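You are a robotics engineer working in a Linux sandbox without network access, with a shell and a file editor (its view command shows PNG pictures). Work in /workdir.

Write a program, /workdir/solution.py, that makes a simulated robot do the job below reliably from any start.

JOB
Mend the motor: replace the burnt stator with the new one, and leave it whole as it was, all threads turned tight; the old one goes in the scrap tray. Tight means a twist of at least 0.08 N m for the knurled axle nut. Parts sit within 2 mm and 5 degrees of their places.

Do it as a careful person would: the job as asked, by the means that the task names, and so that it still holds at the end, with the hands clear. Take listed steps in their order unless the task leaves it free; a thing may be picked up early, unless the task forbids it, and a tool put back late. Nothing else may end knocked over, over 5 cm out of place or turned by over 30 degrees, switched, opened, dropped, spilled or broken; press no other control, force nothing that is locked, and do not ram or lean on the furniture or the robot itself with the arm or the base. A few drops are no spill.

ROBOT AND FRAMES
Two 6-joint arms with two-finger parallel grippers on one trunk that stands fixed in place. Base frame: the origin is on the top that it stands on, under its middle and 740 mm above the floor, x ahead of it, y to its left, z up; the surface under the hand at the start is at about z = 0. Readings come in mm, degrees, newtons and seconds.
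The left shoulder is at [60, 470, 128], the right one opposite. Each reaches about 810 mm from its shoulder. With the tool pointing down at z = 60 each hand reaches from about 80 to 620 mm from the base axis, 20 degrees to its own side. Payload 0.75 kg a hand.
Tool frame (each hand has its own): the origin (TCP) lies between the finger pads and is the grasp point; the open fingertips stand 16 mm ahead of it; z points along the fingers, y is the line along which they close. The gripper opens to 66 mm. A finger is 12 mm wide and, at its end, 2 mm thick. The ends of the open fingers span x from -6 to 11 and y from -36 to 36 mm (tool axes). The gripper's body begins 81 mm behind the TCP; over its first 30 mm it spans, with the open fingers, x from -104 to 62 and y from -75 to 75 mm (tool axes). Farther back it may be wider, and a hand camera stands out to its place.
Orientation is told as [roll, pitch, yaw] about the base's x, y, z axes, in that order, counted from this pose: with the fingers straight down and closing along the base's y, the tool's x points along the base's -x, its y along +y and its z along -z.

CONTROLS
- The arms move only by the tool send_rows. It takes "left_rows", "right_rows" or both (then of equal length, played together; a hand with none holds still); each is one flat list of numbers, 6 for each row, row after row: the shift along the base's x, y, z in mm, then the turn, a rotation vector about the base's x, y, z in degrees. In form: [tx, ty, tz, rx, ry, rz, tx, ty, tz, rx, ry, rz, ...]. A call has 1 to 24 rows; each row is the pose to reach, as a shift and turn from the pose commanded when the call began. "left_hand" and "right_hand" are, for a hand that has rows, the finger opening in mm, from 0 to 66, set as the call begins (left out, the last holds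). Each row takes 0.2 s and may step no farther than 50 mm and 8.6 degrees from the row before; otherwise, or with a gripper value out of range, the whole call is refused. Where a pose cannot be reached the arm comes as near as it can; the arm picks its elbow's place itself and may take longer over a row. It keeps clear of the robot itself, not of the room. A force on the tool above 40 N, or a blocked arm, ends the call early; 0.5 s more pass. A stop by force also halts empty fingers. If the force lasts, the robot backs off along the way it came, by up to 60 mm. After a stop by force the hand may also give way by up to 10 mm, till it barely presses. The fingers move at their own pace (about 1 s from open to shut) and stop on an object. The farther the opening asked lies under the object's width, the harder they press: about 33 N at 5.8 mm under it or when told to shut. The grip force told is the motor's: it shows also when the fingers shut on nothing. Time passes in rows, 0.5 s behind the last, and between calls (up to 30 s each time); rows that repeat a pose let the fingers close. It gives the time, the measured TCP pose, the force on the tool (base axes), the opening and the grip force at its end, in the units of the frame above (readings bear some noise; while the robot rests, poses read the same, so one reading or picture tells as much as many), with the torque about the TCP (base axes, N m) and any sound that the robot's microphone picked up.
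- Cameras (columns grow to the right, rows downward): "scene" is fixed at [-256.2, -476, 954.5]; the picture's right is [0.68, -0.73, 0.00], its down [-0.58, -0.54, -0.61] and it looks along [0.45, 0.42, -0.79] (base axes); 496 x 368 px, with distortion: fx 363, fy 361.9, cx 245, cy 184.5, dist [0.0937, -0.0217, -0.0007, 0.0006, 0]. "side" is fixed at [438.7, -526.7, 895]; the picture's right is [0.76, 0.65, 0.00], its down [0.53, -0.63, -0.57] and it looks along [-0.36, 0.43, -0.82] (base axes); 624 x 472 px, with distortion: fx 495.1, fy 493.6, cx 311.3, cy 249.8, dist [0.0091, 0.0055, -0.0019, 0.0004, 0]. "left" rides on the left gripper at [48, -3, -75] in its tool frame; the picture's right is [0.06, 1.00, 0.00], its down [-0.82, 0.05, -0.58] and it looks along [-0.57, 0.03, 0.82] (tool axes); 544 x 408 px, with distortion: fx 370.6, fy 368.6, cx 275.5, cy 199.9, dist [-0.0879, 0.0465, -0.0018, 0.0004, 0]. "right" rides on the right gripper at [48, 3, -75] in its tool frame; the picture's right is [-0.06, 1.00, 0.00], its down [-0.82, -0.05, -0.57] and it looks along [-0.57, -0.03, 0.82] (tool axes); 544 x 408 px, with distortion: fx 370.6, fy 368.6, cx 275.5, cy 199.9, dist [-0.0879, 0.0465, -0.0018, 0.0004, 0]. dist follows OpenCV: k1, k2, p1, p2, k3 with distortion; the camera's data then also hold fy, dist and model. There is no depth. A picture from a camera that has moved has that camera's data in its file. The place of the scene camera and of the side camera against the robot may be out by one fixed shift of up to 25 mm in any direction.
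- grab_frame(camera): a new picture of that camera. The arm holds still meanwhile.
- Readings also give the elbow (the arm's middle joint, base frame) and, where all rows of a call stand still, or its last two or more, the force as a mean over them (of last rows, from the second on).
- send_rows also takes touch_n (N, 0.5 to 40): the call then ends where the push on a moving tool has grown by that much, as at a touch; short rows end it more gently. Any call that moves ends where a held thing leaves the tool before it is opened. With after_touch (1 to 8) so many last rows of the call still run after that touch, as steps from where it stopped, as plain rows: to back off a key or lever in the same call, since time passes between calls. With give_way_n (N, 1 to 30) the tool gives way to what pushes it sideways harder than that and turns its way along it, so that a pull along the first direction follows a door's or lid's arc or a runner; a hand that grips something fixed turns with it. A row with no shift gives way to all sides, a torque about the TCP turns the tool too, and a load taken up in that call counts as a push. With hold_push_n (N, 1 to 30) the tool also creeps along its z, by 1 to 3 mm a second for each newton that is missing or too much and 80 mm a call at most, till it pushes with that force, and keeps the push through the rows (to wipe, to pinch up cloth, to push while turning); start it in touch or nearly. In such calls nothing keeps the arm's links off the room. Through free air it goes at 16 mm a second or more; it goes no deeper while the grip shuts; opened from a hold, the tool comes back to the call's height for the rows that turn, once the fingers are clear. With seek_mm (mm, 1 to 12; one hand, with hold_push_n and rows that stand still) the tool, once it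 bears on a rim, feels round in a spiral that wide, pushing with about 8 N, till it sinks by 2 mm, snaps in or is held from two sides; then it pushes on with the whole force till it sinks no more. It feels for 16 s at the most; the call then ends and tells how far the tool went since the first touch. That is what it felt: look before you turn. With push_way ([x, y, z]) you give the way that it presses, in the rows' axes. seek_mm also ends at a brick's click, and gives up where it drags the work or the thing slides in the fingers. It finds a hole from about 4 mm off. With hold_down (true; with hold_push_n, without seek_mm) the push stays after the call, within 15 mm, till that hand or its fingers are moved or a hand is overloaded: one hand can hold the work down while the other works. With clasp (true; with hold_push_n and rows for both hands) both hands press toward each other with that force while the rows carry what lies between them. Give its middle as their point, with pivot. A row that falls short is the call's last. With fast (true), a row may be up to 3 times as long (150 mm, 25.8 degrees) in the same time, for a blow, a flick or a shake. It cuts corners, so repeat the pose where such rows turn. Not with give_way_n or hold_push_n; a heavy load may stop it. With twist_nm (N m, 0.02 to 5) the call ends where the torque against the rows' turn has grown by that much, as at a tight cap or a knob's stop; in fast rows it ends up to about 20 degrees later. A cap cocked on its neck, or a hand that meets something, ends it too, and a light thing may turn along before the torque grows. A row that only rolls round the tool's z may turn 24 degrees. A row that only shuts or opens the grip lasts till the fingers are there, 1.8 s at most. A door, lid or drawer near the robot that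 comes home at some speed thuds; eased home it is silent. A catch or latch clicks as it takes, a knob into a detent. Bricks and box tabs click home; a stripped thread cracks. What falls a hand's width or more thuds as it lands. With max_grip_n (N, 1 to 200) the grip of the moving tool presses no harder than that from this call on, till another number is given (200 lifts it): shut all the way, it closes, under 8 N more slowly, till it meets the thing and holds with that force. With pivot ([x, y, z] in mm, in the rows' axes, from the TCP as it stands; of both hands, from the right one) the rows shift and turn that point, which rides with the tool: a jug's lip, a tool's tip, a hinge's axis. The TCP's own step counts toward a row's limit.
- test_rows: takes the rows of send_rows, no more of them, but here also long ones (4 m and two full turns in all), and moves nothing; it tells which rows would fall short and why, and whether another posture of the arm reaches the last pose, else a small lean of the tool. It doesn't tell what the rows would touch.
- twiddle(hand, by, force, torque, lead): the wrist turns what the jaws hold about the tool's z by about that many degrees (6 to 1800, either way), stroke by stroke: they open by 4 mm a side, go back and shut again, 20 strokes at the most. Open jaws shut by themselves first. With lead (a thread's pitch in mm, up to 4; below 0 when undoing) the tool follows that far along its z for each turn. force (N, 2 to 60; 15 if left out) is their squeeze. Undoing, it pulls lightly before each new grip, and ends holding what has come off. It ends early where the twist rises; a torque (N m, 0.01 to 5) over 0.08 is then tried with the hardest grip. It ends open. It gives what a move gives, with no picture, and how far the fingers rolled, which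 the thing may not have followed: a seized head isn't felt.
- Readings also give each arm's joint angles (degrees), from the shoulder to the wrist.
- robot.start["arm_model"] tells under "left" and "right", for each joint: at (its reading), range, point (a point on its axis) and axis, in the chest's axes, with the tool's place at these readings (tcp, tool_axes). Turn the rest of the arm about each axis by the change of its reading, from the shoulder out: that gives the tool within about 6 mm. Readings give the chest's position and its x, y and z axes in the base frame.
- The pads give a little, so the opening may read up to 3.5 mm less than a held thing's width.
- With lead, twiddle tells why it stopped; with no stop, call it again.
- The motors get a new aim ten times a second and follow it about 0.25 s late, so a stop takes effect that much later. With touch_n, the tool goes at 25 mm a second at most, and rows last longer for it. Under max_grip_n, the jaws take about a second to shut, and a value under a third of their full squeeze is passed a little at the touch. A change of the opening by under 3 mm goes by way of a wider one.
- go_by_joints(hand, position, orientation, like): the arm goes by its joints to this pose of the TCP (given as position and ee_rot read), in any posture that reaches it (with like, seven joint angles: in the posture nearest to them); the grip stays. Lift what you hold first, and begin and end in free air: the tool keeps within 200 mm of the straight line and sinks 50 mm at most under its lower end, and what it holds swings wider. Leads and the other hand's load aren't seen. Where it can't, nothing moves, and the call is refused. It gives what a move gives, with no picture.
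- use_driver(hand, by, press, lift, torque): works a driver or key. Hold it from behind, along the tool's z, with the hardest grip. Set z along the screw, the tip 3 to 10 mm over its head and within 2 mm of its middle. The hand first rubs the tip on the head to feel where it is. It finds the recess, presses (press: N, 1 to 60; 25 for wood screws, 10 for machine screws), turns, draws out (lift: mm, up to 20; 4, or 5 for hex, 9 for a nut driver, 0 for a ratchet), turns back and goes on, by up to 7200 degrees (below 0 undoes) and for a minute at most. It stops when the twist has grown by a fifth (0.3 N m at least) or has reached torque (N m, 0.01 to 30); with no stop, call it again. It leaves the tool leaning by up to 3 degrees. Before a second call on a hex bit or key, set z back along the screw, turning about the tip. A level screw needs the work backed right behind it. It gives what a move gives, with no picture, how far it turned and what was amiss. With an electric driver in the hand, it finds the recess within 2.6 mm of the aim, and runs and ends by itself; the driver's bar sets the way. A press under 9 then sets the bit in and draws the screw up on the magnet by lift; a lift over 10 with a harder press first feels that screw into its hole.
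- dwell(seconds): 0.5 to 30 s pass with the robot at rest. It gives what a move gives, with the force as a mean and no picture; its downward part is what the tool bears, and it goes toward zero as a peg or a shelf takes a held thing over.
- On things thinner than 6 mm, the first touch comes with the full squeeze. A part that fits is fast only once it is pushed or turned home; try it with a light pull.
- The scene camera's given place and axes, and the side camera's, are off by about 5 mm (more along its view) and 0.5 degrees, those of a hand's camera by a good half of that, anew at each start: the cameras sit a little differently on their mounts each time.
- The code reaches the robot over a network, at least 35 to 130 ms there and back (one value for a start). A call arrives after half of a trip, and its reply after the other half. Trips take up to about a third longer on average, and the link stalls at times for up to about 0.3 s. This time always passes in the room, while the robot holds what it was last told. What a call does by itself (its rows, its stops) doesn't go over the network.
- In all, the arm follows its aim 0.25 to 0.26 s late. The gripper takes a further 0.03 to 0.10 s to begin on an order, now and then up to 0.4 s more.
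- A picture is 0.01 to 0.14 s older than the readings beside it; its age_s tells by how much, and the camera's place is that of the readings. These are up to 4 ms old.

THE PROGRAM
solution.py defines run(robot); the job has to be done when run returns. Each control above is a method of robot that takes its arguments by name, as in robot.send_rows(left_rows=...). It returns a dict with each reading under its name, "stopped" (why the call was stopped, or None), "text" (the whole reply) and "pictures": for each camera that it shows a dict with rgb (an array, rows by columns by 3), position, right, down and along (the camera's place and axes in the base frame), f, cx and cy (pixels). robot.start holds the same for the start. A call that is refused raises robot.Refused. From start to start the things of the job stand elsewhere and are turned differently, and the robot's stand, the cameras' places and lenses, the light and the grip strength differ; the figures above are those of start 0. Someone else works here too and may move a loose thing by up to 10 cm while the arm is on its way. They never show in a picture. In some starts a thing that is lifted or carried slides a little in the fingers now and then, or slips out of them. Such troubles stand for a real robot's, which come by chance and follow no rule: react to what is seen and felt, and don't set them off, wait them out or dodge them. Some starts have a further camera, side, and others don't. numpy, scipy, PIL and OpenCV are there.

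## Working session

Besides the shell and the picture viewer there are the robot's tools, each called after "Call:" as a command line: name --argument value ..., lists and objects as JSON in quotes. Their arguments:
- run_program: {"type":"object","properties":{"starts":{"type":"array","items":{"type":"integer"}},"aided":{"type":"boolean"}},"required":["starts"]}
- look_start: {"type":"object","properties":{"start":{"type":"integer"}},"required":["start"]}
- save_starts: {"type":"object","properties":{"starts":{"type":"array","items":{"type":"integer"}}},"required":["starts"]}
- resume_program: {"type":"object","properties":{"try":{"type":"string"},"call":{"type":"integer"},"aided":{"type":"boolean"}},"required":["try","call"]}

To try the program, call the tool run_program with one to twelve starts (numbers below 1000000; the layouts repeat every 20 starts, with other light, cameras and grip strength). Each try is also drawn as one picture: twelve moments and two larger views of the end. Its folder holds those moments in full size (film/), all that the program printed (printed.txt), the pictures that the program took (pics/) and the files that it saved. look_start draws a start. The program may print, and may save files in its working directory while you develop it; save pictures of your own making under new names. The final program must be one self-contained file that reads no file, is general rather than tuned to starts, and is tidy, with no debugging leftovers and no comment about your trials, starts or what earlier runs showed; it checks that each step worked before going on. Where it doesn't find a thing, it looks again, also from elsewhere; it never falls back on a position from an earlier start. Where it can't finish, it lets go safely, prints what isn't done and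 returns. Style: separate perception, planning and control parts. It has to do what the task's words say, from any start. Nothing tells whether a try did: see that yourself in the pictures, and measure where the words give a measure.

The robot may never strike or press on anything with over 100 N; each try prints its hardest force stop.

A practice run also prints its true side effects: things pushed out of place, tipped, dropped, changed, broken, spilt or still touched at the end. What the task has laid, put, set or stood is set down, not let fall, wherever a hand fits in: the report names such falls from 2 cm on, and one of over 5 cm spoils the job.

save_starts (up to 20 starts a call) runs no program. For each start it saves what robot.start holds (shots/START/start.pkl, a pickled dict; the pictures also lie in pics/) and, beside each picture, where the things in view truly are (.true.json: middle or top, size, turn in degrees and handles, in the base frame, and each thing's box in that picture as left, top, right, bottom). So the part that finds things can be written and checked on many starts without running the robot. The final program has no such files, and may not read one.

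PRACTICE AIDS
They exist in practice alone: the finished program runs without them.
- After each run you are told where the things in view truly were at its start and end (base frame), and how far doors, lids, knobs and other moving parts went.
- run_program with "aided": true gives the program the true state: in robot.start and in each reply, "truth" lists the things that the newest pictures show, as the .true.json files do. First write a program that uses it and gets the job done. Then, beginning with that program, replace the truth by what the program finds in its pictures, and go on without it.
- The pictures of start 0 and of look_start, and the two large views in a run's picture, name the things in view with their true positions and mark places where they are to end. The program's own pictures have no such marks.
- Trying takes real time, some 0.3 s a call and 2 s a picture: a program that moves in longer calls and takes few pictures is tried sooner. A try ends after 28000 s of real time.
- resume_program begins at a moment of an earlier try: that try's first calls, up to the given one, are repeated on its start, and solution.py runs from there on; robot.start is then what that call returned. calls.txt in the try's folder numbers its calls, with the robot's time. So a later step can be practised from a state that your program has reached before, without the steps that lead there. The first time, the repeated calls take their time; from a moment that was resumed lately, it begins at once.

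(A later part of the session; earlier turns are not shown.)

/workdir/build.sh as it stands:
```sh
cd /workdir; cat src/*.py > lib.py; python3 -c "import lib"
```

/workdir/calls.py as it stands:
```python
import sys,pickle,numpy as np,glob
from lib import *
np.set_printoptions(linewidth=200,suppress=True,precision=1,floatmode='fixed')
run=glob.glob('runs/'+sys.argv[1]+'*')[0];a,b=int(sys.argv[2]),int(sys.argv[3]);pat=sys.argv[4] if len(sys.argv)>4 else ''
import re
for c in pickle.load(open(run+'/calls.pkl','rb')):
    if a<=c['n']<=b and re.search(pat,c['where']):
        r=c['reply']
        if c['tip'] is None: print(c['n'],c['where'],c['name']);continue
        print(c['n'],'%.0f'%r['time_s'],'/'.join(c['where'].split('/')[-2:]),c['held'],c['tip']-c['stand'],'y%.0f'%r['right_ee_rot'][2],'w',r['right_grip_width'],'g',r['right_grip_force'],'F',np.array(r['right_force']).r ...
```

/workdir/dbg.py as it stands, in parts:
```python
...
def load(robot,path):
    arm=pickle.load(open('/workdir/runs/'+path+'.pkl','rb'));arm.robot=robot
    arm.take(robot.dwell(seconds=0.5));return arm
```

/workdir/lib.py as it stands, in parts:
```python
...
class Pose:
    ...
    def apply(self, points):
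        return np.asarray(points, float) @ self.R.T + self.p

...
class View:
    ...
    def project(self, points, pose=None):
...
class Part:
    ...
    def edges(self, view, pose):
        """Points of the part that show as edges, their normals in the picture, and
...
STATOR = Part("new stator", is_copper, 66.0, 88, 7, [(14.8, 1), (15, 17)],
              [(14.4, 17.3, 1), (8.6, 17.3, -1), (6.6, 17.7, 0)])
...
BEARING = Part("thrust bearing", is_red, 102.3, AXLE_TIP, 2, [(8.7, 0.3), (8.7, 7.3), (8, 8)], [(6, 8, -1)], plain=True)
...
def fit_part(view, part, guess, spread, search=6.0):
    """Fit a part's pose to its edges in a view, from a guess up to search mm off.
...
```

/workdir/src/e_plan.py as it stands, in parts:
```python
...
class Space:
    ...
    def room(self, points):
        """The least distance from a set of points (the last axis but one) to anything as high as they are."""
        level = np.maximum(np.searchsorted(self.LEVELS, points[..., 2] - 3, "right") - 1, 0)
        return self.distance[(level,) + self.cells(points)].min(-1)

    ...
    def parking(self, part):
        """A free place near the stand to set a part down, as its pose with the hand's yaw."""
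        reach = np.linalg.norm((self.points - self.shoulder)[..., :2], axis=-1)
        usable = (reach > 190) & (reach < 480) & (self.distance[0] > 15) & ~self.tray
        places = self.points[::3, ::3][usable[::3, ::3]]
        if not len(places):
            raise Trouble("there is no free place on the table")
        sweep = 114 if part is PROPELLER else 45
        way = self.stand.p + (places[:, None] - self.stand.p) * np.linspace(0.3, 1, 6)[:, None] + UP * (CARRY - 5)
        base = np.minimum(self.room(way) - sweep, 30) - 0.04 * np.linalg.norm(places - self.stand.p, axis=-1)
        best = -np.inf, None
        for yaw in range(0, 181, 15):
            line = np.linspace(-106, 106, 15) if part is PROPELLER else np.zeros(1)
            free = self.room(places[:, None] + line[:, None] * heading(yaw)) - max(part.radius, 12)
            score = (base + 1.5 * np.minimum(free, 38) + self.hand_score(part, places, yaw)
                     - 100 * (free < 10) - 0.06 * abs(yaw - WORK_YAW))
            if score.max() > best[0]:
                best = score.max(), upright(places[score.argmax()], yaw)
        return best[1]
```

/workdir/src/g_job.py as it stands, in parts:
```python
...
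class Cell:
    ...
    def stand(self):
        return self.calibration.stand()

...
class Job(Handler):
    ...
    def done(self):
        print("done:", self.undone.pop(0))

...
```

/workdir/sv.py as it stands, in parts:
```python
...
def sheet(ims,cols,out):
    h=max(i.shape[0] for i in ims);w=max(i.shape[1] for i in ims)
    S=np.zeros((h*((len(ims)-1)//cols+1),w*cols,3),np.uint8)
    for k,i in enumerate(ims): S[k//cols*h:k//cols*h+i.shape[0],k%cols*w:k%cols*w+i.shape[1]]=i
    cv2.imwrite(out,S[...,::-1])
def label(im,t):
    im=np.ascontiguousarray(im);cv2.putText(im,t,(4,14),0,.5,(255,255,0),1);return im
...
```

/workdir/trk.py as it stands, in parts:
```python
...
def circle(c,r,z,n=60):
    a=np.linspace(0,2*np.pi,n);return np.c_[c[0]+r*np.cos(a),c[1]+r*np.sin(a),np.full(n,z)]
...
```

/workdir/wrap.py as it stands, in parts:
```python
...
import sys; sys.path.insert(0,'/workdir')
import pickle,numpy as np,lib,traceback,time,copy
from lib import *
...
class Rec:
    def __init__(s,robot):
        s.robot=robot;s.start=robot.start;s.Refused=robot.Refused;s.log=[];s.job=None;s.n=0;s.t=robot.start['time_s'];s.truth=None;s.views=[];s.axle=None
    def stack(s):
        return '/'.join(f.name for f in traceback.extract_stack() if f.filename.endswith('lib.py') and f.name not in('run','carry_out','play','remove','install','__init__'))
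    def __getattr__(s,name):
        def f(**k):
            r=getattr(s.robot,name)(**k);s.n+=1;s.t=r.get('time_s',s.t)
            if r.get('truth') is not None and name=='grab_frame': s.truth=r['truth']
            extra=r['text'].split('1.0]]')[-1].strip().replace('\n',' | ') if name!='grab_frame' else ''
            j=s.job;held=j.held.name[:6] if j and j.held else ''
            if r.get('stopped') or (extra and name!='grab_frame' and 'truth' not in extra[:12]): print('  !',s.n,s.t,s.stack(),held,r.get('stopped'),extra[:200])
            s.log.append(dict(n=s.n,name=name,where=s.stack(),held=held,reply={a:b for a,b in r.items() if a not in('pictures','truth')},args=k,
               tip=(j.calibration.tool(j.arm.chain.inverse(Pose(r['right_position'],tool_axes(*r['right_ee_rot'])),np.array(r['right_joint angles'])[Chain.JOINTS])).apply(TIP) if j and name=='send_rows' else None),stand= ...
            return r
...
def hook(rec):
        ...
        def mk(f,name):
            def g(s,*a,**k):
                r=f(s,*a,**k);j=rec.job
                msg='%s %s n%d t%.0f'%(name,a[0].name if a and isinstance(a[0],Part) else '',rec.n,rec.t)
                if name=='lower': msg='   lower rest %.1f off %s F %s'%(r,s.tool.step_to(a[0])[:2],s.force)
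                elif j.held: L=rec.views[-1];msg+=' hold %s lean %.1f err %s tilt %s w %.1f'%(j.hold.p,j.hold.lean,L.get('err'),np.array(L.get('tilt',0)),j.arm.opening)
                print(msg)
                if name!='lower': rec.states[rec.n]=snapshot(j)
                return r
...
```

View /workdir/runs/023_start31/film.png

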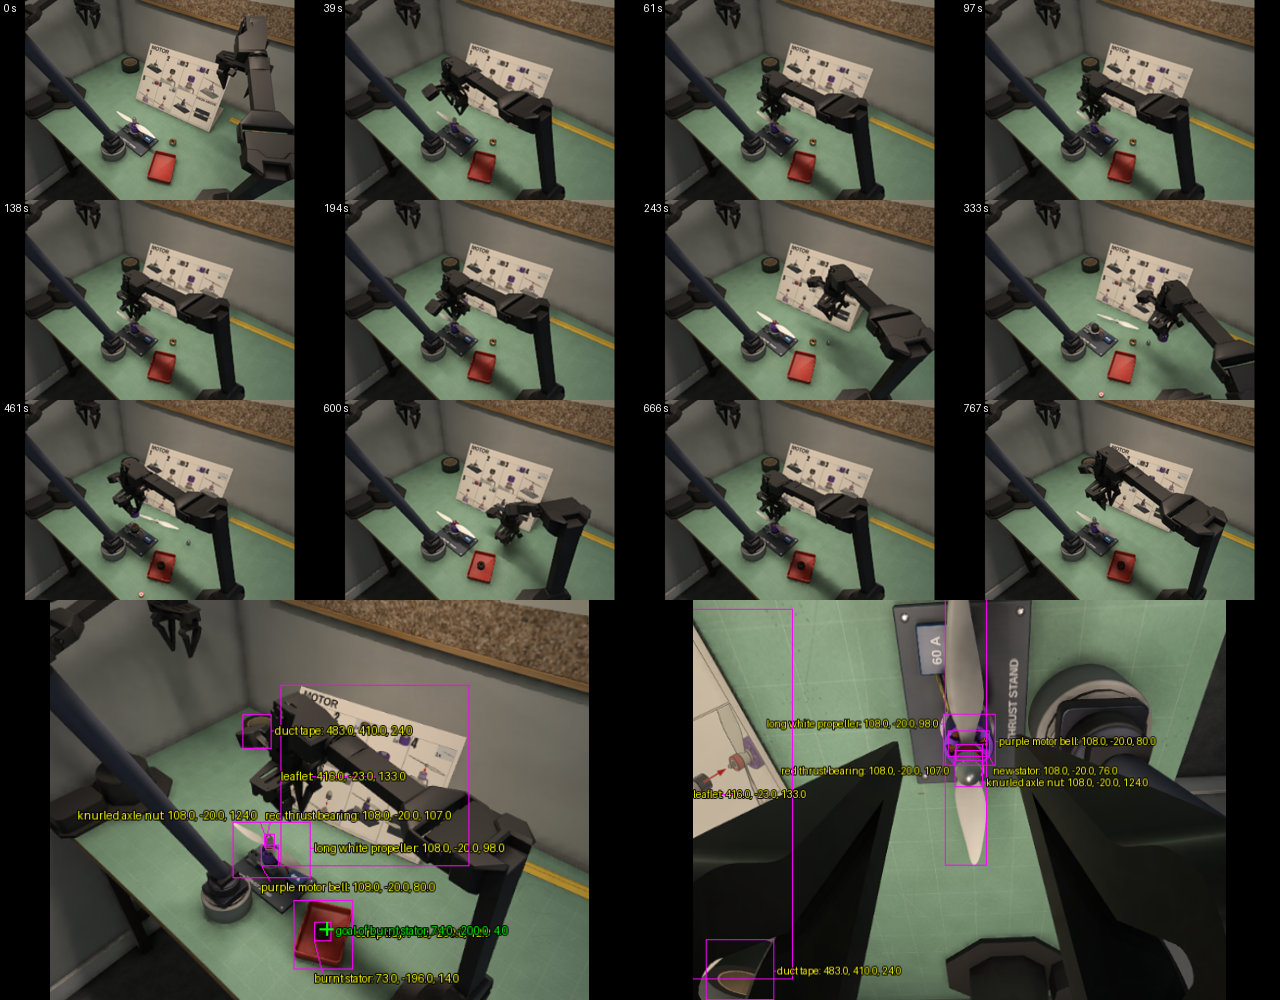

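```bash
cd /workdir && cp lib.py bak/lib_02.py; python3 calls.py 023 168 184; echo; python3 calls.py 023 200 216; echo;  python3 calls.py 023 296 311; echo; python3 calls.py 023 430 469
```

```text
168 222 move/move axle n [  1.4  -0.3 161.4] y180 w 16.4 g 29.7 F [ 0  1 -7] T -0.01 
169 225 move/move axle n [ 125.8 -226.3  171.5] y89 w 16.4 g 29.9 F [6 8 3] T -0.01 
170 226 move/move axle n [ 128.6 -228.4  165.2] y89 w 16.4 g 29.7 F [-1  1  4] T 0.0 
171 park/look/look grab_frame
172 227 move/move axle n [ 130.1 -198.6  166.8] y89 w 16.4 g 30.1 F [-5 -8 -4] T 0.01 
173 229 move/move axle n [ 126.6 -201.5   37.0] y89 w 16.4 g 30.3 F [1 1 5] T -0.01 
174 park/set_down/look/look grab_frame
175 230 glide/move axle n [ 126.4 -199.2   17.9] y89 w 16.4 g 30.7 F [0 0 5] T 0.09 
176 231 glide/move axle n [ 126.7 -198.9   10.3] y89 w 16.4 g 30.5 F [0 1 5] T 0.01 
177 232 glide/move axle n [ 125.8 -198.8    4.5] y89 w 16.4 g 29.9 F [ 2 -1  8] T -0.01 
178 233 lower/move axle n [ 126.3 -197.2    3.9] y89 w 16.4 g 30.2 F [ -7 -13  14] T 0.0 
179 234 lower/move axle n [ 126.6 -196.8    1.3] y88 w 16.3 g 30.1 F [ 0  1 16] T -0.01 
180 235 lower/move axle n [ 127.0 -196.2   -0.1] y89 w 16.3 g 29.7 F [ -7 -12  16] T 0.02 
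181 236 lower/ease axle n [ 127.5 -195.7    0.0] y89 w 16.1 g 29.8 F [ 2  2 12] T 0.07 
182 237 release/grip  [ 128.4 -193.5   -0.0] y89 w 30.9 g 0.0 F [1 0 2] T 0.05 
183 239 rise/move  [ 126.2 -193.6   37.9] y89 w 30.9 g 0.2 F [ 0  0 -8] T -0.05 
184 park/look/look grab_frame

200 258 move/move thrust [ -0.3   3.2 162.4] y90 w 16.9 g 30.2 F [ 1  1 -6] T -0.01 
201 261 move/move thrust [-164.1 -223.9  175.2] y89 w 16.9 g 29.9 F [-4  8  2] T -0.01 
202 262 move/move thrust [-161.1 -227.5  166.1] y90 w 16.9 g 30.2 F [ 0 -1  6] T -0.01 
203 park/look/look grab_frame
204 263 move/move thrust [-158.4 -194.5  161.5] y90 w 16.9 g 29.7 F [ 2 -7 -4] T -0.03 
205 265 move/move thrust [-158.3 -196.8   33.3] y88 w 16.9 g 29.8 F [-1  1  5] T 0.01 
206 park/set_down/look/look grab_frame
207 266 glide/move thrust [-157.7 -196.5   17.5] y89 w 16.9 g 29.8 F [-1  3  5] T -0.07 
208 266 glide/move thrust [-159.1 -197.5   10.2] y89 w 16.9 g 30.1 F [0 1 5] T 0.05 
209 268 glide/move thrust [-160.0 -195.7    4.1] y89 w 16.9 g 30.0 F [ 4 -6  3] T -0.05 
210 268 lower/move thrust [-160.8 -196.0    0.1] y89 w 17.1 g 29.9 F [-1  3 17] T 0.03 
211 269 lower/move thrust [-160.6 -195.7   -1.2] y89 w 17.1 g 30.4 F [ 0  1 19] T 0.01 
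212 270 lower/move thrust [-161.0 -195.0   -2.2] y88 w 17.1 g 30.7 F [  6 -10  17] T 0.12 
213 271 lower/ease thrust [-161.3 -194.8   -2.3] y88 w 17.1 g 29.7 F [ 4 -6  5] T 0.09 
214 273 release/grip  [-160.6 -195.2   -2.2] y88 w 31.8 g 0.1 F [ 0  0 -1] T -0.05 
215 275 rise/move  [-161.9 -196.0   20.7] y88 w 31.8 g 0.0 F [ 1  0 -8] T 0.04 
216 park/look/look grab_frame

296 368 move/move burnt  [  0.3   0.6 223.8] y90 w 30.0 g 30.0 F [ -3 -16  -8] T 0.02 
297 370 move/move burnt  [ -39.7 -226.3  228.6] y89 w 30.0 g 30.5 F [1 8 4] T 0.03 
298 371 move/move burnt  [ -38.7 -228.9  223.2] y90 w 30.0 g 30.6 F [ 1 -1  5] T -0.01 
299 scrap/look/look grab_frame
300 372 move/move burnt  [ -36.3 -182.9  162.3] y89 w 30.0 g 30.3 F [0 0 5] T -0.01 
301 375 move/move burnt  [ -35.8 -186.3   41.6] y89 w 30.0 g 29.7 F [0 1 5] T 0.05 
302 scrap/set_down/look/look grab_frame
303 376 glide/move burnt  [ -36.5 -186.9   26.4] y89 w 30.0 g 29.8 F [-1  1  6] T 0.03 
304 376 glide/move burnt  [ -35.6 -183.4   19.1] y88 w 30.0 g 29.9 F [-1 -8  1] T 0.02 
305 377 glide/move burnt  [ -34.1 -178.2   16.3] y88 w 30.0 g 29.5 F [ 0 -9  2] T 0.01 
306 378 lower/move burnt  [ -36.9 -177.3   12.9] y88 w 30.0 g 30.3 F [2 1 8] T 0.04 
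307 379 lower/move burnt  [ -36.7 -176.6   12.6] y88 w 30.0 g 30.0 F [-2  0 14] T -0.1 
308 380 lower/move burnt  [ -36.3 -174.9   11.8] y88 w 30.0 g 30.4 F [ 0 -1 20] T -0.03 
309 380 lower/ease burnt  [ -36.2 -174.7   11.8] y88 w 30.0 g 29.9 F [ 0 -8  5] T 0.03 
310 382 release/grip  [ -36.4 -173.7   11.7] y88 w 43.9 g 0.0 F [ 1 -1  3] T 0.03 
311 384 rise/move  [ -38.2 -170.3   37.6] y89 w 43.9 g 0.0 F [-1  0 -9] T 0.04 

430 pick_up/draw_up/look/look grab_frame
431 507 move/move propel [136.0   0.3 156.5] y104 w 14.9 g 29.5 F [ -5 -11  -6] T -0.05 
432 509 move/move propel [ -0.5   2.1 162.9] y89 w 14.9 g 30.2 F [ 2 17  4] T 0.01 
433 510 move/move propel [ -1.4   2.0 164.9] y89 w 14.9 g 30.3 F [ 1 18  4] T -0.01 
434 put_on/look/look grab_frame
435 511 move/move propel [ -0.1  -0.3 133.0] y88 w 14.9 g 30.1 F [0 3 4] T 0.06 
436 put_on/look/look grab_frame
437 512 glide/move propel [  0.8   1.3 131.4] y88 w 14.9 g 30.2 F [ 0 -7  1] T -0.01 
438 513 glide/move propel [ -1.0   1.1 124.3] y89 w 14.9 g 29.6 F [1 0 2] T -0.01 
439 514 glide/move propel [ -0.1  -0.2 120.5] y89 w 14.9 g 30.1 F [-1  4  4] T 0.02 
440 515 put_on/settle propel [ -0.8  -0.4 121.4] y88 w 14.9 g 30.2 F [-1 -7 -4] T -0.02 
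441 516 put_on/settle propel [  0.3   3.3 126.9] y89 w 14.9 g 29.8 F [ -1 -10  -4] T 0.0 
442 516 put_on/settle propel [  0.2   3.1 123.8] y89 w 14.9 g 30.0 F [0 8 4] T 0.02 
443 517 put_on/settle propel [ -0.0  -0.3 122.9] y89 w 14.9 g 30.4 F [ 0 -5 -3] T 0.02 
444 518 put_on/settle propel [  0.1   1.3 124.0] y89 w 14.9 g 30.0 F [-1 -6 -3] T 0.03 
445 519 lower/move propel [  0.5   3.8 121.6] y89 w 14.9 g 29.9 F [0 2 5] T 0.0 
446 520 lower/move propel [  0.5   3.5 118.3] y88 w 14.9 g 30.1 F [0 0 3] T -0.04 
447 521 lower/move propel [  1.1   3.2 117.1] y89 w 14.9 g 30.0 F [ 1 12  0] T -0.02 
448 522 lower/move propel [  1.0   3.3 117.0] y88 w 14.9 g 30.1 F [ 2 12  4] T 0.05 
449 522 lower/ease propel [  0.9   3.9 118.0] y88 w 14.9 g 30.2 F [-1 -6 -5] T -0.01 
450 524 rise/move propel [  1.1   8.1 131.5] y88 w 14.9 g 29.9 F [ 0 -1 -8] T 0.03 
451 525 move/move propel [  0.5   3.1 133.2] y89 w 14.9 g 30.4 F [ 1  6 -4] T -0.06 
452 put_on/look/look grab_frame
453 526 glide/move propel [  0.4   2.8 131.4] y89 w 14.9 g 30.4 F [ 2 17  2] T -0.01 
454 526 glide/move propel [ -0.9   1.8 127.1] y88 w 14.9 g 29.9 F [0 3 4] T 0.08 
455 527 glide/move propel [  0.2   1.8 124.7] y89 w 14.9 g 29.9 F [ 1 -1  3] T 0.01 
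456 528 lower/move propel [ -0.5   1.6 121.3] y88 w 14.9 g 29.8 F [0 1 4] T 0.04 
457 529 lower/move propel [ -0.5   1.8 117.7] y89 w 14.9 g 30.2 F [0 4 4] T 0.04 
458 530 lower/move propel [ -0.0   1.4 115.8] y89 w 14.9 g 29.5 F [-1  4  4] T -0.04 
459 530 lower/move propel [  0.2   1.4 112.1] y88 w 14.9 g 30.0 F [1 2 5] T 0.01 
460 531 lower/move propel [ -0.3   1.5 109.5] y89 w 14.9 g 30.2 F [0 2 5] T 0.0 
461 532 lower/move propel [  0.6   1.6 107.1] y88 w 14.9 g 29.7 F [ 0 -1  5] T 0.0 
462 533 lower/move propel [  0.1   1.5 103.7] y88 w 14.9 g 30.1 F [0 2 6] T 0.04 
463 533 lower/move propel [  0.4   1.3 100.0] y88 w 14.9 g 29.5 F [1 1 5] T -0.02 
464 534 lower/move propel [ 0.2  2.1 99.6] y88 w 14.9 g 30.1 F [ 1 -5  2] T 0.03 
465 535 lower/move propel [-0.1  1.5 93.4] y88 w 14.9 g 30.0 F [0 2 4] T 0.03 
466 536 lower/move propel [-0.0  1.5 92.9] y89 w 14.9 g 30.8 F [ -2 -13   0] T -0.05 
467 537 lower/move propel [-0.1  2.0 92.7] y88 w 14.9 g 30.5 F [ 1  6 18] T 0.11 
468 538 lower/move propel [-0.1  2.0 92.8] y88 w 14.9 g 30.3 F [ -2 -14   2] T -0.03 
469 538 lower/ease propel [-0.1  2.1 92.9] y88 w 14.9 g 29.4 F [ 0 -1  1] T -0.02 
```

```bash
cd /workdir && python3 - <<'E'
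p='src/e_plan.py';s=open(p).read()
s=s.replace("""        base = np.minimum(self.room(way) - sweep, 30) - 0.04 * np.linalg.norm(places - self.stand.p, axis=-1)
""","""        base = (np.minimum(self.room(way) - sweep, 30) - 0.04 * np.linalg.norm(places - self.stand.p, axis=-1)
                - 0.6 * np.maximum(60 - places[:, 0], 0))    # the table's edge is behind the robot's base
""")
open(p,'w').write(s)
p='wrap.py';s=open(p).read()
s=s.replace("""                print(msg)
""","""                rec.out.write(msg+'\\n')
""").replace("s.axle=None","s.axle=None;s.out=open('steps.txt','w',buffering=1)")
open(p,'w').write(s)
E
sed -i 's/print("done:", self.undone.pop(0))/self.undone.pop(0)/' src/g_job.py; sh build.sh
```

```text
(no output)
```

Call:
run_program --starts '[40,41,42,43,44,45]' --aided true

```text
start 40: the program ran to its end; ended at 745 s after 597 calls; force stops 0; side effects: none; picture: runs/024_start40/film.png
truly, at the start (base frame, mm): new stator middle [68.0, -278.0, 10.0], turned 81.0 degrees; purple motor bell middle [108.0, -20.0, 80.0], turned -90.0 degrees; long white propeller middle [108.0, -20.0, 98.0], turned -90.0 degrees; red thrust bearing middle [108.0, -20.0, 107.0], turned -90.0 degrees; knurled axle nut middle [108.0, -20.0, 124.0], turned -90.0 degrees; scrap tray top [199.0, -360.0, 4.0], turned -73.0 degrees; scrap tray middle [199.0, -360.0, 12.0], turned -73.0 degrees; duct tape middle [483.0, 410.0, 24.0], turned -60.0 degrees; leaflet middle [403.0, -42.0, 133.0], turned -93.0 degrees; ruler middle [513.0, -430.0, 2.0], turned -84.0 degrees
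truly, at the end (base frame, mm): new stator middle [108.0, -20.0, 76.0], turned 81.0 degrees; purple motor bell middle [108.0, -20.0, 80.0], turned -45.0 degrees; long white propeller middle [108.0, -20.0, 98.0], turned -90.0 degrees; red thrust bearing middle [108.0, -20.0, 107.0], turned -90.0 degrees; knurled axle nut middle [108.0, -20.0, 124.0], turned 5.0 degrees; burnt stator middle [200.0, -360.0, 14.0], turned -135.0 degrees; scrap tray top [199.0, -359.0, 4.0], turned -73.0 degrees; leaflet middle [403.0, -42.0, 133.0], turned -93.0 degrees; duct tape middle [483.0, 410.0, 24.0], turned -60.0 degrees; scrap tray middle [199.0, -359.0, 12.0], turned -73.0 degrees
twist on the axle nut: 0.17 N m
END n597 t745 pics 73 cpu 23

start 41: the program ran to its end; ended at 476 s after 371 calls; force stops 0; side effects: none; picture: runs/024_start41/film.png
truly, at the start (base frame, mm): new stator middle [75.0, -188.0, 10.0], turned 140.0 degrees; purple motor bell middle [108.0, -20.0, 80.0], turned -90.0 degrees; long white propeller middle [108.0, -20.0, 98.0], turned -90.0 degrees; red thrust bearing middle [108.0, -20.0, 107.0], turned -90.0 degrees; knurled axle nut middle [108.0, -20.0, 124.0], turned -90.0 degrees; scrap tray top [169.0, -174.0, 4.0], turned 94.0 degrees; duct tape middle [483.0, 410.0, 24.0], turned -60.0 degrees; scrap tray middle [169.0, -174.0, 12.0], turned 94.0 degrees; leaflet middle [408.0, -33.0, 133.0], turned -96.0 degrees; ruler middle [513.0, -430.0, 2.0], turned -84.0 degrees
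truly, at the end (base frame, mm): new stator middle [75.0, -188.0, 10.0], turned 140.0 degrees; purple motor bell middle [229.0, -368.0, 13.0], turned -91.0 degrees; long white propeller middle [192.0, -294.0, 5.0], turned 179.0 degrees; red thrust bearing middle [255.0, -77.0, 4.0], turned -105.0 degrees; knurled axle nut middle [236.0, -23.0, 12.0], turned -30.0 degrees; burnt stator middle [169.0, -173.0, 14.0], turned -45.0 degrees; scrap tray top [170.0, -172.0, 4.0], turned 94.0 degrees; scrap tray middle [170.0, -172.0, 12.0], turned 94.0 degrees; duct tape middle [483.0, 410.0, 24.0], turned -60.0 degrees; leaflet middle [408.0, -33.0, 133.0], turned -96.0 degrees
stopped: the new stator was not made out
not done: fit the new stator; put the motor together; tighten the axle nut
END n371 t476 pics 61 cpu 20

start 42: the program ran to its end; ended at 618 s after 502 calls; force stops 0; side effects: none; picture: runs/024_start42/film.png
truly, at the start (base frame, mm): new stator middle [201.0, -100.0, 10.0], turned -170.0 degrees; purple motor bell middle [108.0, 30.0, 80.0], turned -90.0 degrees; long white propeller middle [108.0, 30.0, 98.0], turned -90.0 degrees; red thrust bearing middle [108.0, 30.0, 107.0], turned -90.0 degrees; knurled axle nut middle [108.0, 30.0, 124.0], turned -90.0 degrees; burnt stator middle [108.0, 30.0, 76.0], turned -90.0 degrees; scrap tray top [65.0, -165.0, 4.0], turned -121.0 degrees; duct tape middle [483.0, 460.0, 24.0], turned -60.0 degrees; ruler middle [513.0, -380.0, 2.0], turned -84.0 degrees; scrap tray middle [65.0, -165.0, 12.0], turned -121.0 degrees
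truly, at the end (base frame, mm): new stator middle [108.0, 30.0, 76.0], turned -155.0 degrees; purple motor bell middle [108.0, 30.0, 80.0], turned -89.0 degrees; long white propeller middle [108.0, 30.0, 98.0], turned -90.0 degrees; red thrust bearing middle [213.0, -250.0, 4.0], turned -90.0 degrees; knurled axle nut middle [232.0, -180.0, 12.0], turned -15.0 degrees; burnt stator middle [67.0, -164.0, 14.0], turned 179.0 degrees; scrap tray top [65.0, -165.0, 4.0], turned -121.0 degrees; scrap tray middle [65.0, -165.0, 12.0], turned -121.0 degrees; duct tape middle [483.0, 460.0, 24.0], turned -60.0 degrees; ruler middle [513.0, -380.0, 2.0], turned -84.0 degrees
the new stator was not seen on its seat
stopped: the thrust bearing was not made out
not done: put the motor together; tighten the axle nut
END n502 t618 pics 76 cpu 23

start 43: the program ran to its end; ended at 775 s after 613 calls; force stops 0; side effects: none; picture: runs/024_start43/film.png
truly, at the start (base frame, mm): new stator middle [138.0, -145.0, 10.0], turned 45.0 degrees; purple motor bell middle [158.0, 30.0, 80.0], turned -90.0 degrees; long white propeller middle [158.0, 30.0, 98.0], turned -90.0 degrees; red thrust bearing middle [158.0, 30.0, 107.0], turned -90.0 degrees; knurled axle nut middle [158.0, 30.0, 124.0], turned -90.0 degrees; scrap tray top [247.0, -308.0, 4.0], turned -56.0 degrees; scrap tray middle [247.0, -308.0, 12.0], turned -56.0 degrees; duct tape middle [533.0, 460.0, 24.0], turned -60.0 degrees
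truly, at the end (base frame, mm): new stator middle [158.0, 30.0, 76.0], turned 15.0 degrees; purple motor bell middle [158.0, 30.0, 80.0], turned 150.0 degrees; long white propeller middle [158.0, 30.0, 98.0], turned -91.0 degrees; red thrust bearing middle [158.0, 30.0, 107.0], turned -68.0 degrees; knurled axle nut middle [158.0, 30.0, 124.0], turned 152.0 degrees; burnt stator middle [248.0, -307.0, 14.0], turned -106.0 degrees; scrap tray top [247.0, -308.0, 4.0], turned -56.0 degrees; leaflet middle [390.0, 65.0, 133.0], turned -97.0 degrees; scrap tray middle [247.0, -308.0, 12.0], turned -56.0 degrees; duct tape middle [533.0, 460.0, 24.0], turned -60.0 degrees
twist on the axle nut: 0.15 N m
END n613 t775 pics 73 cpu 23

start 44: the program ran to its end; ended at 324 s after 247 calls; force stops 0; side effects: none; picture: runs/024_start44/film.png
truly, at the start (base frame, mm): new stator middle [197.0, -103.0, 10.0], turned 152.0 degrees; purple motor bell middle [158.0, 30.0, 80.0], turned -90.0 degrees; long white propeller middle [158.0, 30.0, 98.0], turned -90.0 degrees; red thrust bearing middle [158.0, 30.0, 107.0], turned -90.0 degrees; knurled axle nut middle [158.0, 30.0, 124.0], turned -90.0 degrees; scrap tray top [179.0, -254.0, 4.0], turned -80.0 degrees; duct tape middle [533.0, 460.0, 24.0], turned -60.0 degrees; scrap tray middle [179.0, -254.0, 12.0], turned -80.0 degrees; ruler middle [563.0, -380.0, 2.0], turned -84.0 degrees; leaflet middle [387.0, 87.0, 133.0], turned -96.0 degrees
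truly, at the end (base frame, mm): new stator middle [197.0, -103.0, 10.0], turned 152.0 degrees; purple motor bell middle [158.0, 30.0, 80.0], turned -90.0 degrees; long white propeller middle [158.0, 30.0, 98.0], turned -103.0 degrees; red thrust bearing middle [65.0, -191.0, 4.0], turned -60.0 degrees; knurled axle nut middle [73.0, -254.0, 12.0], turned 124.0 degrees; burnt stator middle [158.0, 30.0, 76.0], turned -90.0 degrees; scrap tray top [179.0, -254.0, 4.0], turned -80.0 degrees; leaflet middle [387.0, 87.0, 133.0], turned -96.0 degrees; duct tape middle [533.0, 460.0, 24.0], turned -60.0 degrees; scrap tray middle [179.0, -254.0, 12.0], turned -80.0 degrees
  ! 246 323.0 take_off/draw_up/rise/move propel stopped in row 10 (right hand): the held thing left the tool; the commanded pose is now the measured one stopped in row 10 (right hand): the held thing left the tool; the commanded pose is now the measured one
stopped: the propeller is not in the fingers
stopped: the propeller is not in the fingers
not done: take the motor apart; scrap the burnt stator; fit the new stator; put the motor together; tighten the axle nut
END n247 t324 pics 24 cpu 10

start 45: the program ran to its end; ended at 760 s after 613 calls; force stops 1, the hardest at 43 N; side effects: none; picture: runs/024_start45/film.png
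truly, at the start (base frame, mm): new stator middle [40.0, -192.0, 10.0], turned -11.0 degrees; purple motor bell middle [158.0, 30.0, 80.0], turned -90.0 degrees; long white propeller middle [158.0, 30.0, 98.0], turned -90.0 degrees; red thrust bearing middle [158.0, 30.0, 107.0], turned -90.0 degrees; knurled axle nut middle [158.0, 30.0, 124.0], turned -90.0 degrees; scrap tray top [188.0, -180.0, 4.0], turned -16.0 degrees; duct tape middle [533.0, 460.0, 24.0], turned -60.0 degrees; ruler middle [563.0, -380.0, 2.0], turned -84.0 degrees; scrap tray middle [188.0, -180.0, 12.0], turned -16.0 degrees
truly, at the end (base frame, mm): new stator middle [158.0, 30.0, 76.0], turned -11.0 degrees; purple motor bell middle [158.0, 30.0, 80.0], turned -90.0 degrees; long white propeller middle [158.0, 30.0, 98.0], turned -90.0 degrees; red thrust bearing middle [158.0, 30.0, 107.0], turned -90.0 degrees; knurled axle nut middle [158.0, 30.0, 124.0], turned -31.0 degrees; burnt stator middle [188.0, -180.0, 14.0], turned -90.0 degrees; scrap tray top [188.0, -179.0, 4.0], turned -16.0 degrees; scrap tray middle [188.0, -179.0, 12.0], turned -16.0 degrees; duct tape middle [533.0, 460.0, 24.0], turned -60.0 degrees; leaflet middle [474.0, 34.0, 133.0], turned -83.0 degrees
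6.5 screw_on/roll  None stops so far: 1, the hardest at 43 N
  ! 584 717.8 screw_on/roll  None stops so far: 1, the hardest at 43 N
  ! 585 719.3 screw_on/roll  None stops so far: 1, the hardest at 43 N
  ! 586 720.7 screw_on/around_nut/grip  None stops so far: 1, the hardest at 43 N
  ! 587 723.5 screw_on/around_nut/roll  None stops so far: 1, the hardest at 43 N
  ! 588 724.2 screw_on/around_nut/settle  None stops so far: 1, the hardest at 43 N
  ! 589 726.4 screw_on/grip_nut/grip  None stops so far: 1, the hardest at 43 N
  ! 590 727.6 screw_on/roll  None stops so far: 1, the hardest at 43 N
  ! 591 728.8 screw_on/roll  None stops so far: 1, the hardest at 43 N
  ! 592 730.4 screw_on/roll  None stops so far: 1, the hardest at 43 N
  ! 593 731.7 screw_on/roll  None stops so far: 1, the hardest at 43 N
  ! 594 733.9 screw_on/around_nut/grip  None stops so far: 1, the hardest at 43 N
  ! 595 736.7 screw_on/around_nut/roll  None stops so far: 1, the hardest at 43 N
  ! 596 737.5 screw_on/around_nut/settle  None stops so far: 1, the hardest at 43 N
  ! 597 738.3 screw_on/around_nut/settle  None stops so far: 1, the hardest at 43 N
  ! 598 740.5 screw_on/grip_nut/grip  None stops so far: 1, the hardest at 43 N
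  ! 599 741.6 screw_on/roll  None stops so far: 1, the hardest at 43 N
  ! 600 743.0 screw_on/roll  None stops so far: 1, the hardest at 43 N
  ! 601 744.4 screw_on/tighten/around_nut/grip  None stops so far: 1, the hardest at 43 N
  ! 602 745.9 screw_on/tighten/around_nut/roll  None stops so far: 1, the hardest at 43 N
  ! 603 746.6 screw_on/tighten/around_nut/settle  None stops so far: 1, the hardest at 43 N
  ! 604 747.5 screw_on/tighten/around_nut/settle  None stops so far: 1, the hardest at 43 N
  ! 605 749.6 screw_on/tighten/grip_nut/grip  None stops so far: 1, the hardest at 43 N
  ! 606 750.4 screw_on/tighten/roll  None stops so far: 1, the hardest at 43 N
  ! 607 751.2 screw_on/tighten/roll  None stops so far: 1, the hardest at 43 N
  ! 608 752.0 screw_on/tighten/roll  None stops so far: 1, the hardest at 43 N
  ! 609 752.8 screw_on/tighten/roll  None stops so far: 1, the hardest at 43 N
  ! 610 753.5 screw_on/tighten/roll  None stops so far: 1, the hardest at 43 N
twist on the axle nut: 0.16 N m
  ! 611 755.5 withdraw/grip  None stops so far: 1, the hardest at 43 N
  ! 612 757.9 withdraw/rise/move  None stops so far: 1, the hardest at 43 N
  ! 613 759.9 withdraw/move/move  None stops so far: 1, the hardest at 43 N
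END n613 t760 pics 75 cpu 23
```

```bash
cd /workdir && python3 - <<'E'
p='wrap.py';s=open(p).read()
s=s.replace("""            if r.get('stopped') or (extra and name!='grab_frame' and 'truth' not in extra[:12]): print('  !',s.n,s.t,s.stack(),held,r.get('stopped'),extra[:200])
""","""            extra=re.sub(r'stops so far: \\d+, the hardest at \\d+ N','',extra).strip(' |')
            if r.get('stopped') or (extra and name!='grab_frame' and 'truth' not in extra[:12]):
                m='  ! %d %.0f %s %s %s'%(s.n,s.t,s.stack(),held,extra[:110]);print(m);s.out.write(m+'\\n')
""").replace("import pickle,","import re,pickle,")
open(p,'w').write(s)
E
cat sv.py | head -40; for s in 41 42 44 45; do echo == $s; cat runs/024_start$s/steps.txt; done; grep -m2 '!' runs/024_start45/printed.txt
```

```text
import sys,pickle,cv2,numpy as np,re
sys.path.insert(0,'/workdir')
import lib
def sheet(ims,cols,out):
    h=max(i.shape[0] for i in ims);w=max(i.shape[1] for i in ims)
    S=np.zeros((h*((len(ims)-1)//cols+1),w*cols,3),np.uint8)
    for k,i in enumerate(ims): S[k//cols*h:k//cols*h+i.shape[0],k%cols*w:k%cols*w+i.shape[1]]=i
    cv2.imwrite(out,S[...,::-1])
def label(im,t):
    im=np.ascontiguousarray(im);cv2.putText(im,t,(4,14),0,.5,(255,255,0),1);return im
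if __name__=='__main__':
    run,pat,cols,sc=sys.argv[1:5];sc=float(sc)
    crop=[int(x) for x in sys.argv[5].split(',')] if len(sys.argv)>5 else None
    L=pickle.load(open('runs/'+run+'/log.pkl','rb'));ims=[]
    for k,l in enumerate(L):
        if re.search(pat,'%d:%s'%(k,l['tag'])):
            im=l['view'].rgb.astype(np.uint8)
            if crop: im=im[crop[1]:crop[3],crop[0]:crop[2]]
            ims.append(label(cv2.resize(im,None,fx=sc,fy=sc,interpolation=cv2.INTER_CUBIC if sc>1 else cv2.INTER_AREA),'%d %s'%(k,l['tag'])))
    sheet(ims,int(cols),'v/a.png')
== 41
survey  n36 t45
unscrew  n155 t210 hold [ 0.4  0.  20.7] lean 1.8 err [ 1.8 -0.2 -0.3] tilt [1.7 1. ] w 16.6
   lower rest -1.1 off [-1.7 -1.9] F [ 3.6 10.2  7.2]
park  n172 t229
take_off thrust bearing n185 t244 hold [ 2.9 -0.  18.7] lean 1.0 err [ 0.2  0.3 -1.8] tilt [0.6 0. ] w 16.9
   lower rest -4.3 off [-1.6 -2.2] F [-0.6  0.   6.5]
park  n202 t260
take_off propeller n216 t277 hold [ 2.1  0.  18.9] lean 0.3 err [ 1.1  0.9 -1.7] tilt [0.3 1. ] w 15.1
   lower rest -3.2 off [-0.9 -1.5] F [ 2.9 -2.9  4.8]
park  n234 t295
take_off bell n249 t315 hold [ 2.6 -0.  26.8] lean 0.1 err [ 0.8  0.3 -1.5] tilt [0.6 0. ] w 36.4
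   lower rest -4.8 off [-0.1 -0.6] F [ 2.2  1.6 12.5]
park  n267 t334
take_off burnt stator n280 t353 hold [ 3.1 -0.  24.5] lean 0.2 err [ 0.9  0.5 -1.6] tilt [0.3 0. ] w 29.8
   lower rest -3.3 off [ 0.1 -1.6] F [1.3 1.1 4.2]
scrap  n297 t370
search new stator n312 t392
search new stator n328 t414
search new stator n344 t436
search new stator n360 t458
== 42
survey  n38 t47
unscrew  n156 t220 hold [ 0.2  0.1 19.2] lean 3.0 err [ 1.4 -0.3 -0.2] tilt [3.9 1. ] w 16.3
   lower rest 0.8 off [-0.4 -0.9] F [-0.2 -0.3  5.5]
park  n173 t239
take_off thrust bearing n190 t258 hold [ 2.  0. 19.] lean 0.7 err [ 0.3  0.7 -1.9] tilt [0.6 0. ] w 16.6
   lower rest -3.0 off [-0.  -0.1] F [-1.  -0.6  9.9]
park  n208 t278
take_off propeller n224 t297 hold [ 2.4 -0.  19.2] lean 0.2 err [-0.3  0.6 -2.1] tilt [0.1 0. ] w 14.8
   lower rest -1.8 off [-1.1 -1.1] F [-2.5 -4.7  2.8]
park  n239 t314
take_off bell n255 t334 hold [ 2.5  0.  25.1] lean 0.3 err [ 0.2  1.  -2. ] tilt [0.8 0. ] w 36.7
   lower rest -1.0 off [-0.1 -1.3] F [ 0.5 -4.7  6. ]
park  n274 t355
take_off burnt stator n289 t375 hold [ 1.8 -0.1 23.4] lean 0.4 err [ 0.1  0.2 -1.9] tilt [0.3 0. ] w 30.0
   lower rest -2.1 off [-0.6 -1.2] F [ 0.  -1.9  6.8]
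scrap  n306 t396
pick_up new stator n324 t416 hold [ 3.8  0.  23.6] lean 0.4 err [ 0.1  0.6 -1.5] tilt [0.3 0. ] w 29.8
   lower rest -1.3 off [0.1 0.3] F [ 2.3 13.9 10.3]
put_on  n346 t438 hold [ 3.8  0.  23.6] lean 0.4 err [ 0.4  0.6 -1.7] tilt [0.3 0. ] w 29.8
pick_up bell n366 t463 hold [ 3.3  0.1 23.2] lean 0.3 err [0.2 1.3 0.1] tilt [0.6 1. ] w 36.6
   lower rest -1.1 off [-0.3 -0.6] F [-0.3  0.   1.6]
put_on  n392 t488 hold [ 3.4  0.  23.1] lean 0.2 err [ 0.5  1.7 -1.3] tilt [0.4 0. ] w 36.6
pick_up propeller n414 t513 hold [ 1.5 -0.1 18. ] lean 1.0 err [-0.   0.9 -2.4] tilt [0.3 0. ] w 14.6
   lower rest -1.7 off [ 0.1 -0. ] F [0.2 3.5 2.2]
put_on  n437 t535 hold [ 1.9 -0.  17.6] lean 0.8 err [ 0.1  1.  -1.8] tilt [0.3 0. ] w 14.6
search thrust bearing n465 t569
search thrust bearing n480 t588
search thrust bearing n495 t608
== 44
survey  n36 t46
unscrew  n180 t246 hold [ 0.3  0.4 20.7] lean 0.9 err [-0.1 -0.   0. ] tilt [1.2 1. ] w 16.7
   lower rest -2.1 off [ 1.  -0.5] F [0.4 0.8 6.7]
park  n199 t268
take_off thrust bearing n216 t287 hold [ 2.4  0.  19. ] lean 0.1 err [-0.1  0.5 -1.5] tilt [0.4 0. ] w 16.9
   lower rest -2.0 off [ 0.1 -1.2] F [ 0.7 -3.2  4.7]
park  n234 t306
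== 45
survey  n36 t45
unscrew  n158 t214 hold [-1.1 -0.2 19.7] lean 1.4 err [-0.3  0.3 -0.5] tilt [2.1 2. ] w 16.7
   lower rest -3.7 off [ 0.2 -1.3] F [0.7 1.8 8.9]
park  n175 t233
take_off thrust bearing n192 t252 hold [ 2.3 -0.1 19.3] lean 0.4 err [ 0.1  0.9 -1.3] tilt [0.7 0. ] w 16.9
   lower rest -2.2 off [-0.7 -1.4] F [-3.3 -4.2  6. ]
park  n210 t271
take_off propeller n223 t288 hold [ 3.7 -0.  19.1] lean 0.6 err [ 0.5  0.7 -2.7] tilt [0.2 0. ] w 15.1
   lower rest -1.0 off [-0.7 -1.5] F [0.8 2.1 6.3]
park  n242 t308
take_off bell n257 t327 hold [ 2.7 -0.1 26.5] lean 0.2 err [-0.1  0.8 -2.1] tilt [0.6 0. ] w 36.7
   lower rest -5.8 off [ 0.9 -1. ] F [-2.9 -0.7 13.6]
park  n275 t347
take_off burnt stator n289 t366 hold [ 2.  -0.1 24.2] lean 0.7 err [-0.2  1.1 -1.9] tilt [0.7 0. ] w 30.4
   lower rest -2.6 off [ 0.3 -2. ] F [1.3 0.1 8.8]
scrap  n306 t386
pick_up new stator n324 t405 hold [ 3.3 -0.  21.4] lean 0.5 err [-0.5  1.9  0.6] tilt [0.8 0. ] w 29.9
   lower rest -0.4 off [-0.3 -0.2] F [-1.3  5.   4.1]
put_on  n346 t426 hold [ 3.3 -0.  21.4] lean 0.5 err [ 0.   0.6 -0.3] tilt [0.4 1. ] w 29.8
pick_up bell n373 t457 hold [ 2.8 -0.1 23.9] lean 0.3 err [-0.5  3.4  0.8] tilt [0.3 1. ] w 36.6
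   lower rest -2.1 off [-0.2 -0.6] F [-1.6 -5.6  1.9]
put_on  n398 t480 hold [ 3.  -0.1 23.8] lean 0.3 err [ 0.2 -0.1 -1.1] tilt [0.6 0. ] w 36.6
pick_up propeller n418 t503 hold [ 1.7 -0.1 18.5] lean 0.4 err [ 0.9  0.9 -1.2] tilt [0.2 0. ] w 15.3
   lower rest -1.4 off [-0.1 -0.2] F [1.1 4.9 1.6]
put_on  n441 t524 hold [ 2.  -0.  18.3] lean 0.4 err [ 0.5  1.5 -1.8] tilt [0.4 0. ] w 15.3
pick_up thrust bearing n458 t545 hold [ 3.4 -0.1 16. ] lean 0.5 err [ 0.7  2.  -0.9] tilt [0.5 1. ] w 17.1
   lower rest -0.7 off [ 0.  -0.3] F [ 4.  17.4 11.1]
put_on  n476 t562 hold [ 3.7 -0.1 15.5] lean 0.8 err [-0.2  0.6 -0.8] tilt [0.8 0. ] w 17.1
pick_up axle nut n496 t583 hold [ 0.3  0.  14.5] lean 2.9 err [-0.3  2.4  1.3] tilt [7.2 5. ] w 16.2
   lower rest -1.6 off [0.1 0.4] F [ -3.8 -19.6  -7.5]
put_on  n514 t600 hold [ 0.6 -0.  14.2] lean 2.9 err [-0.3  0.9 -0. ] tilt [0.4 3. ] w 16.2
screw_on  n610 t754
  ! 493 579.0 pick_up/settle  stopped in row 1 (right hand): the force on the tool passed its limit at 43 N (the readings are from after the stop); the commanded pose is now the measured one stops so far: 1, the hardest at 43 N | stopped in row 1 (right hand): the force on the tool passed its limit at 43 N (the readings are from after the stop); the commanded pose is now the measured one
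  ! 494 580.8 pick_up/close_on/grip  None stops so far: 1, the hardest at 43 N
```

```bash
cd /workdir && python3 calls.py 024_start44 240 247; python3 calls.py 024_start45 484 497; python3 sv.py 024_start41 '^(3[3-6]):' 4 0.6; cp v/a.png v/b.png; python3 sv.py 024_start42 '^(5[5-8]):' 4 0.6; python3 -c "
import cv2,numpy as np
cv2.imwrite('v/a.png',np.vstack([cv2.imread('v/b.png'),cv2.imread('v/a.png')]))"
```

```text
240 315 move/move  [ -0.2  -0.2 105.8] y89 w 34.6 g 0.0 F [ 4 22  3] T -0.04 
241 take_off/look/look grab_frame
242 316 glide/move  [-0.2 -3.8 97.7] y89 w 34.6 g 0.0 F [1 3 4] T -0.02 
243 317 glide/move  [-0.8 -3.0 93.9] y89 w 34.6 g 0.1 F [ -2 -15  -2] T 0.03 
244 318 take_off/settle  [ 0.1  0.6 93.8] y89 w 34.6 g 0.0 F [-2 -5  0] T -0.02 
245 320 close_on/grip  [ 0.6  1.6 94.1] y88 w 14.8 g 33.2 F [-2  1  1] T 0.01 
246 323 rise/move propel [  1.2   2.0 129.5] y88 w 0.0 g 26.2 F [1 2 3] T -0.02 stopped in row 10 (right hand): the held thing left the tool; the commanded pose is now the measured one
247 324 move/move propel [  1.4   4.8 166.6] y88 w 0.0 g 25.6 F [ -4 -19  -7] T 0.02 
484 pick_up/approach/look/look grab_frame
485 574 move/move  [ -74.7 -289.8   65.8] y93 w 31.8 g 0.0 F [0 1 6] T 0.05 
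486 pick_up/approach/look/look grab_frame
487 575 move/move  [ -74.7 -280.4   29.1] y92 w 31.8 g 0.0 F [0 2 6] T 0.01 
488 pick_up/approach/look/look grab_frame
489 576 glide/move  [ -73.1 -281.2   12.9] y92 w 31.8 g 0.1 F [-2  3  6] T 0.01 
490 577 glide/move  [ -74.0 -282.0    3.8] y92 w 31.8 g 0.0 F [1 2 7] T -0.03 
491 578 glide/move  [ -74.2 -281.0    0.2] y92 w 31.8 g 0.1 F [ -2 -16  20] T 0.03 
492 578 pick_up/settle  [ -74.0 -281.0    0.1] y92 w 31.8 g 0.1 F [  0 -15  36] T -0.02 
493 579 pick_up/settle  [ -74.1 -281.0    0.3] y92 w 31.9 g 0.1 F [-1  2  6] T -0.01 stopped in row 1 (right hand): the force on the tool passed its limit at 43 N (the readings are from after the stop); the commanded pose is now the measured one
494 581 close_on/grip  [ -71.6 -271.0    0.6] y92 w 16.2 g 22.4 F [1 0 6] T 0.01 
495 583 rise/move axle n [ -70.0 -262.9   29.2] y92 w 16.2 g 22.5 F [ 0 -1 -9] T 0.01 
496 pick_up/draw_up/look/look grab_frame
497 586 move/move axle n [ -68.9 -253.0  158.3] y92 w 16.2 g 22.0 F [ 0  0 -6] T 0.0 
```

View /workdir/v/a.png

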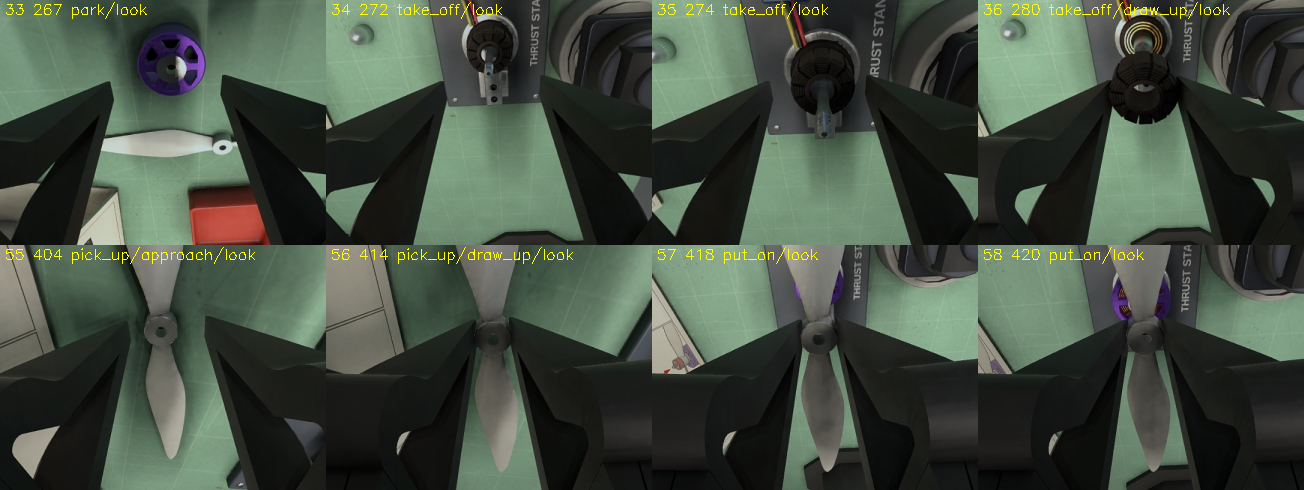

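```bash
cd /workdir && python3 - <<'E'
import pickle,numpy as np,cv2
from lib import *
from sv import *
ims=[]
for run,n0,part in(('024_start41',297,STATOR),('024_start42',441,BEARING)):
    L=pickle.load(open('runs/%s/log.pkl'%run,'rb'))
    S=[l for l in L if l['n']>n0 and 'approach/look' in l['tag'] and 'search' not in l['tag']][:3]
    for l in S:
        v=l['view'];im=v.rgb.copy();v.rgb=v.rgb.astype(np.float32);g=l['loose'].get(part.name)
        print(run,l['tag'],g and g.p,[t['centre'] for t in l['truth'] if 'centre' in t and part.name.split()[-1] in t['name'] and 'burnt' not in t['name']],l['stand'].p)
        if g:
            pose,share,count=fit_part(v,part,g,[6,6,0,0,0,0],12);print('   ',pose.p,share,count)
            for u in v.project(pose.apply(part.edges(v,pose)[0]))[::3]: cv2.circle(im,tuple(np.round(u).astype(int)),1,(0,255,255),-1)
        ims.append(label(cv2.resize(im,None,fx=.75,fy=.75),l['tag']))
sheet(ims,3,'v/a.png')
E
```

```text
024_start41 302 pick_up/approach/look [ 8.15189431e+01 -1.92717723e+02 -5.33132942e-07] [[75.0, -188.0, 10.0]] [112.20443127 -22.6940184    0.        ]
    [ 7.86548659e+01 -1.90109891e+02 -7.35902615e-07] 0.7013888888888888 202
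024_start41 304 pick_up/approach/look [ 7.86536132e+01 -1.90110178e+02 -8.16802427e-07] [[75.0, -188.0, 10.0]] [112.29384483 -22.90981462   0.        ]
    [ 7.86256048e+01 -1.89856833e+02 -1.29710602e-06] 0.4965277777777778 143
024_start41 316 pick_up/approach/look [ 8.10312371e+01 -1.91364234e+02 -7.89028771e-08] [[75.0, -188.0, 10.0]] [112.68746664 -22.79916427   0.        ]
    [ 7.93467595e+01 -1.90001356e+02 -7.74896714e-07] 0.7083333333333334 204
024_start42 445 pick_up/approach/look [ 146.8209107  -227.62953584   -2.9895236 ] [[149.0, -229.0, 4.0]] [106.05016039  29.82811655   0.        ]
    [ 147.48965572 -227.20705487   -2.98952366] 0.7986111111111112 115
024_start42 447 pick_up/approach/look [ 147.48961024 -227.2091882    -2.98952367] [[155.0, -231.0, 4.0]] [106.14332465  29.82023862   0.        ]
    [ 147.7882044  -226.24551714   -2.98952066] 0.7986111111111112 115
024_start42 449 pick_up/approach/look [ 147.78548671 -226.24542997   -2.98952067] [[213.0, -250.0, 4.0]] [106.14332465  29.82023862   0.        ]
    [ 147.78548671 -226.24542997   -2.98952067] 0.0 0
```

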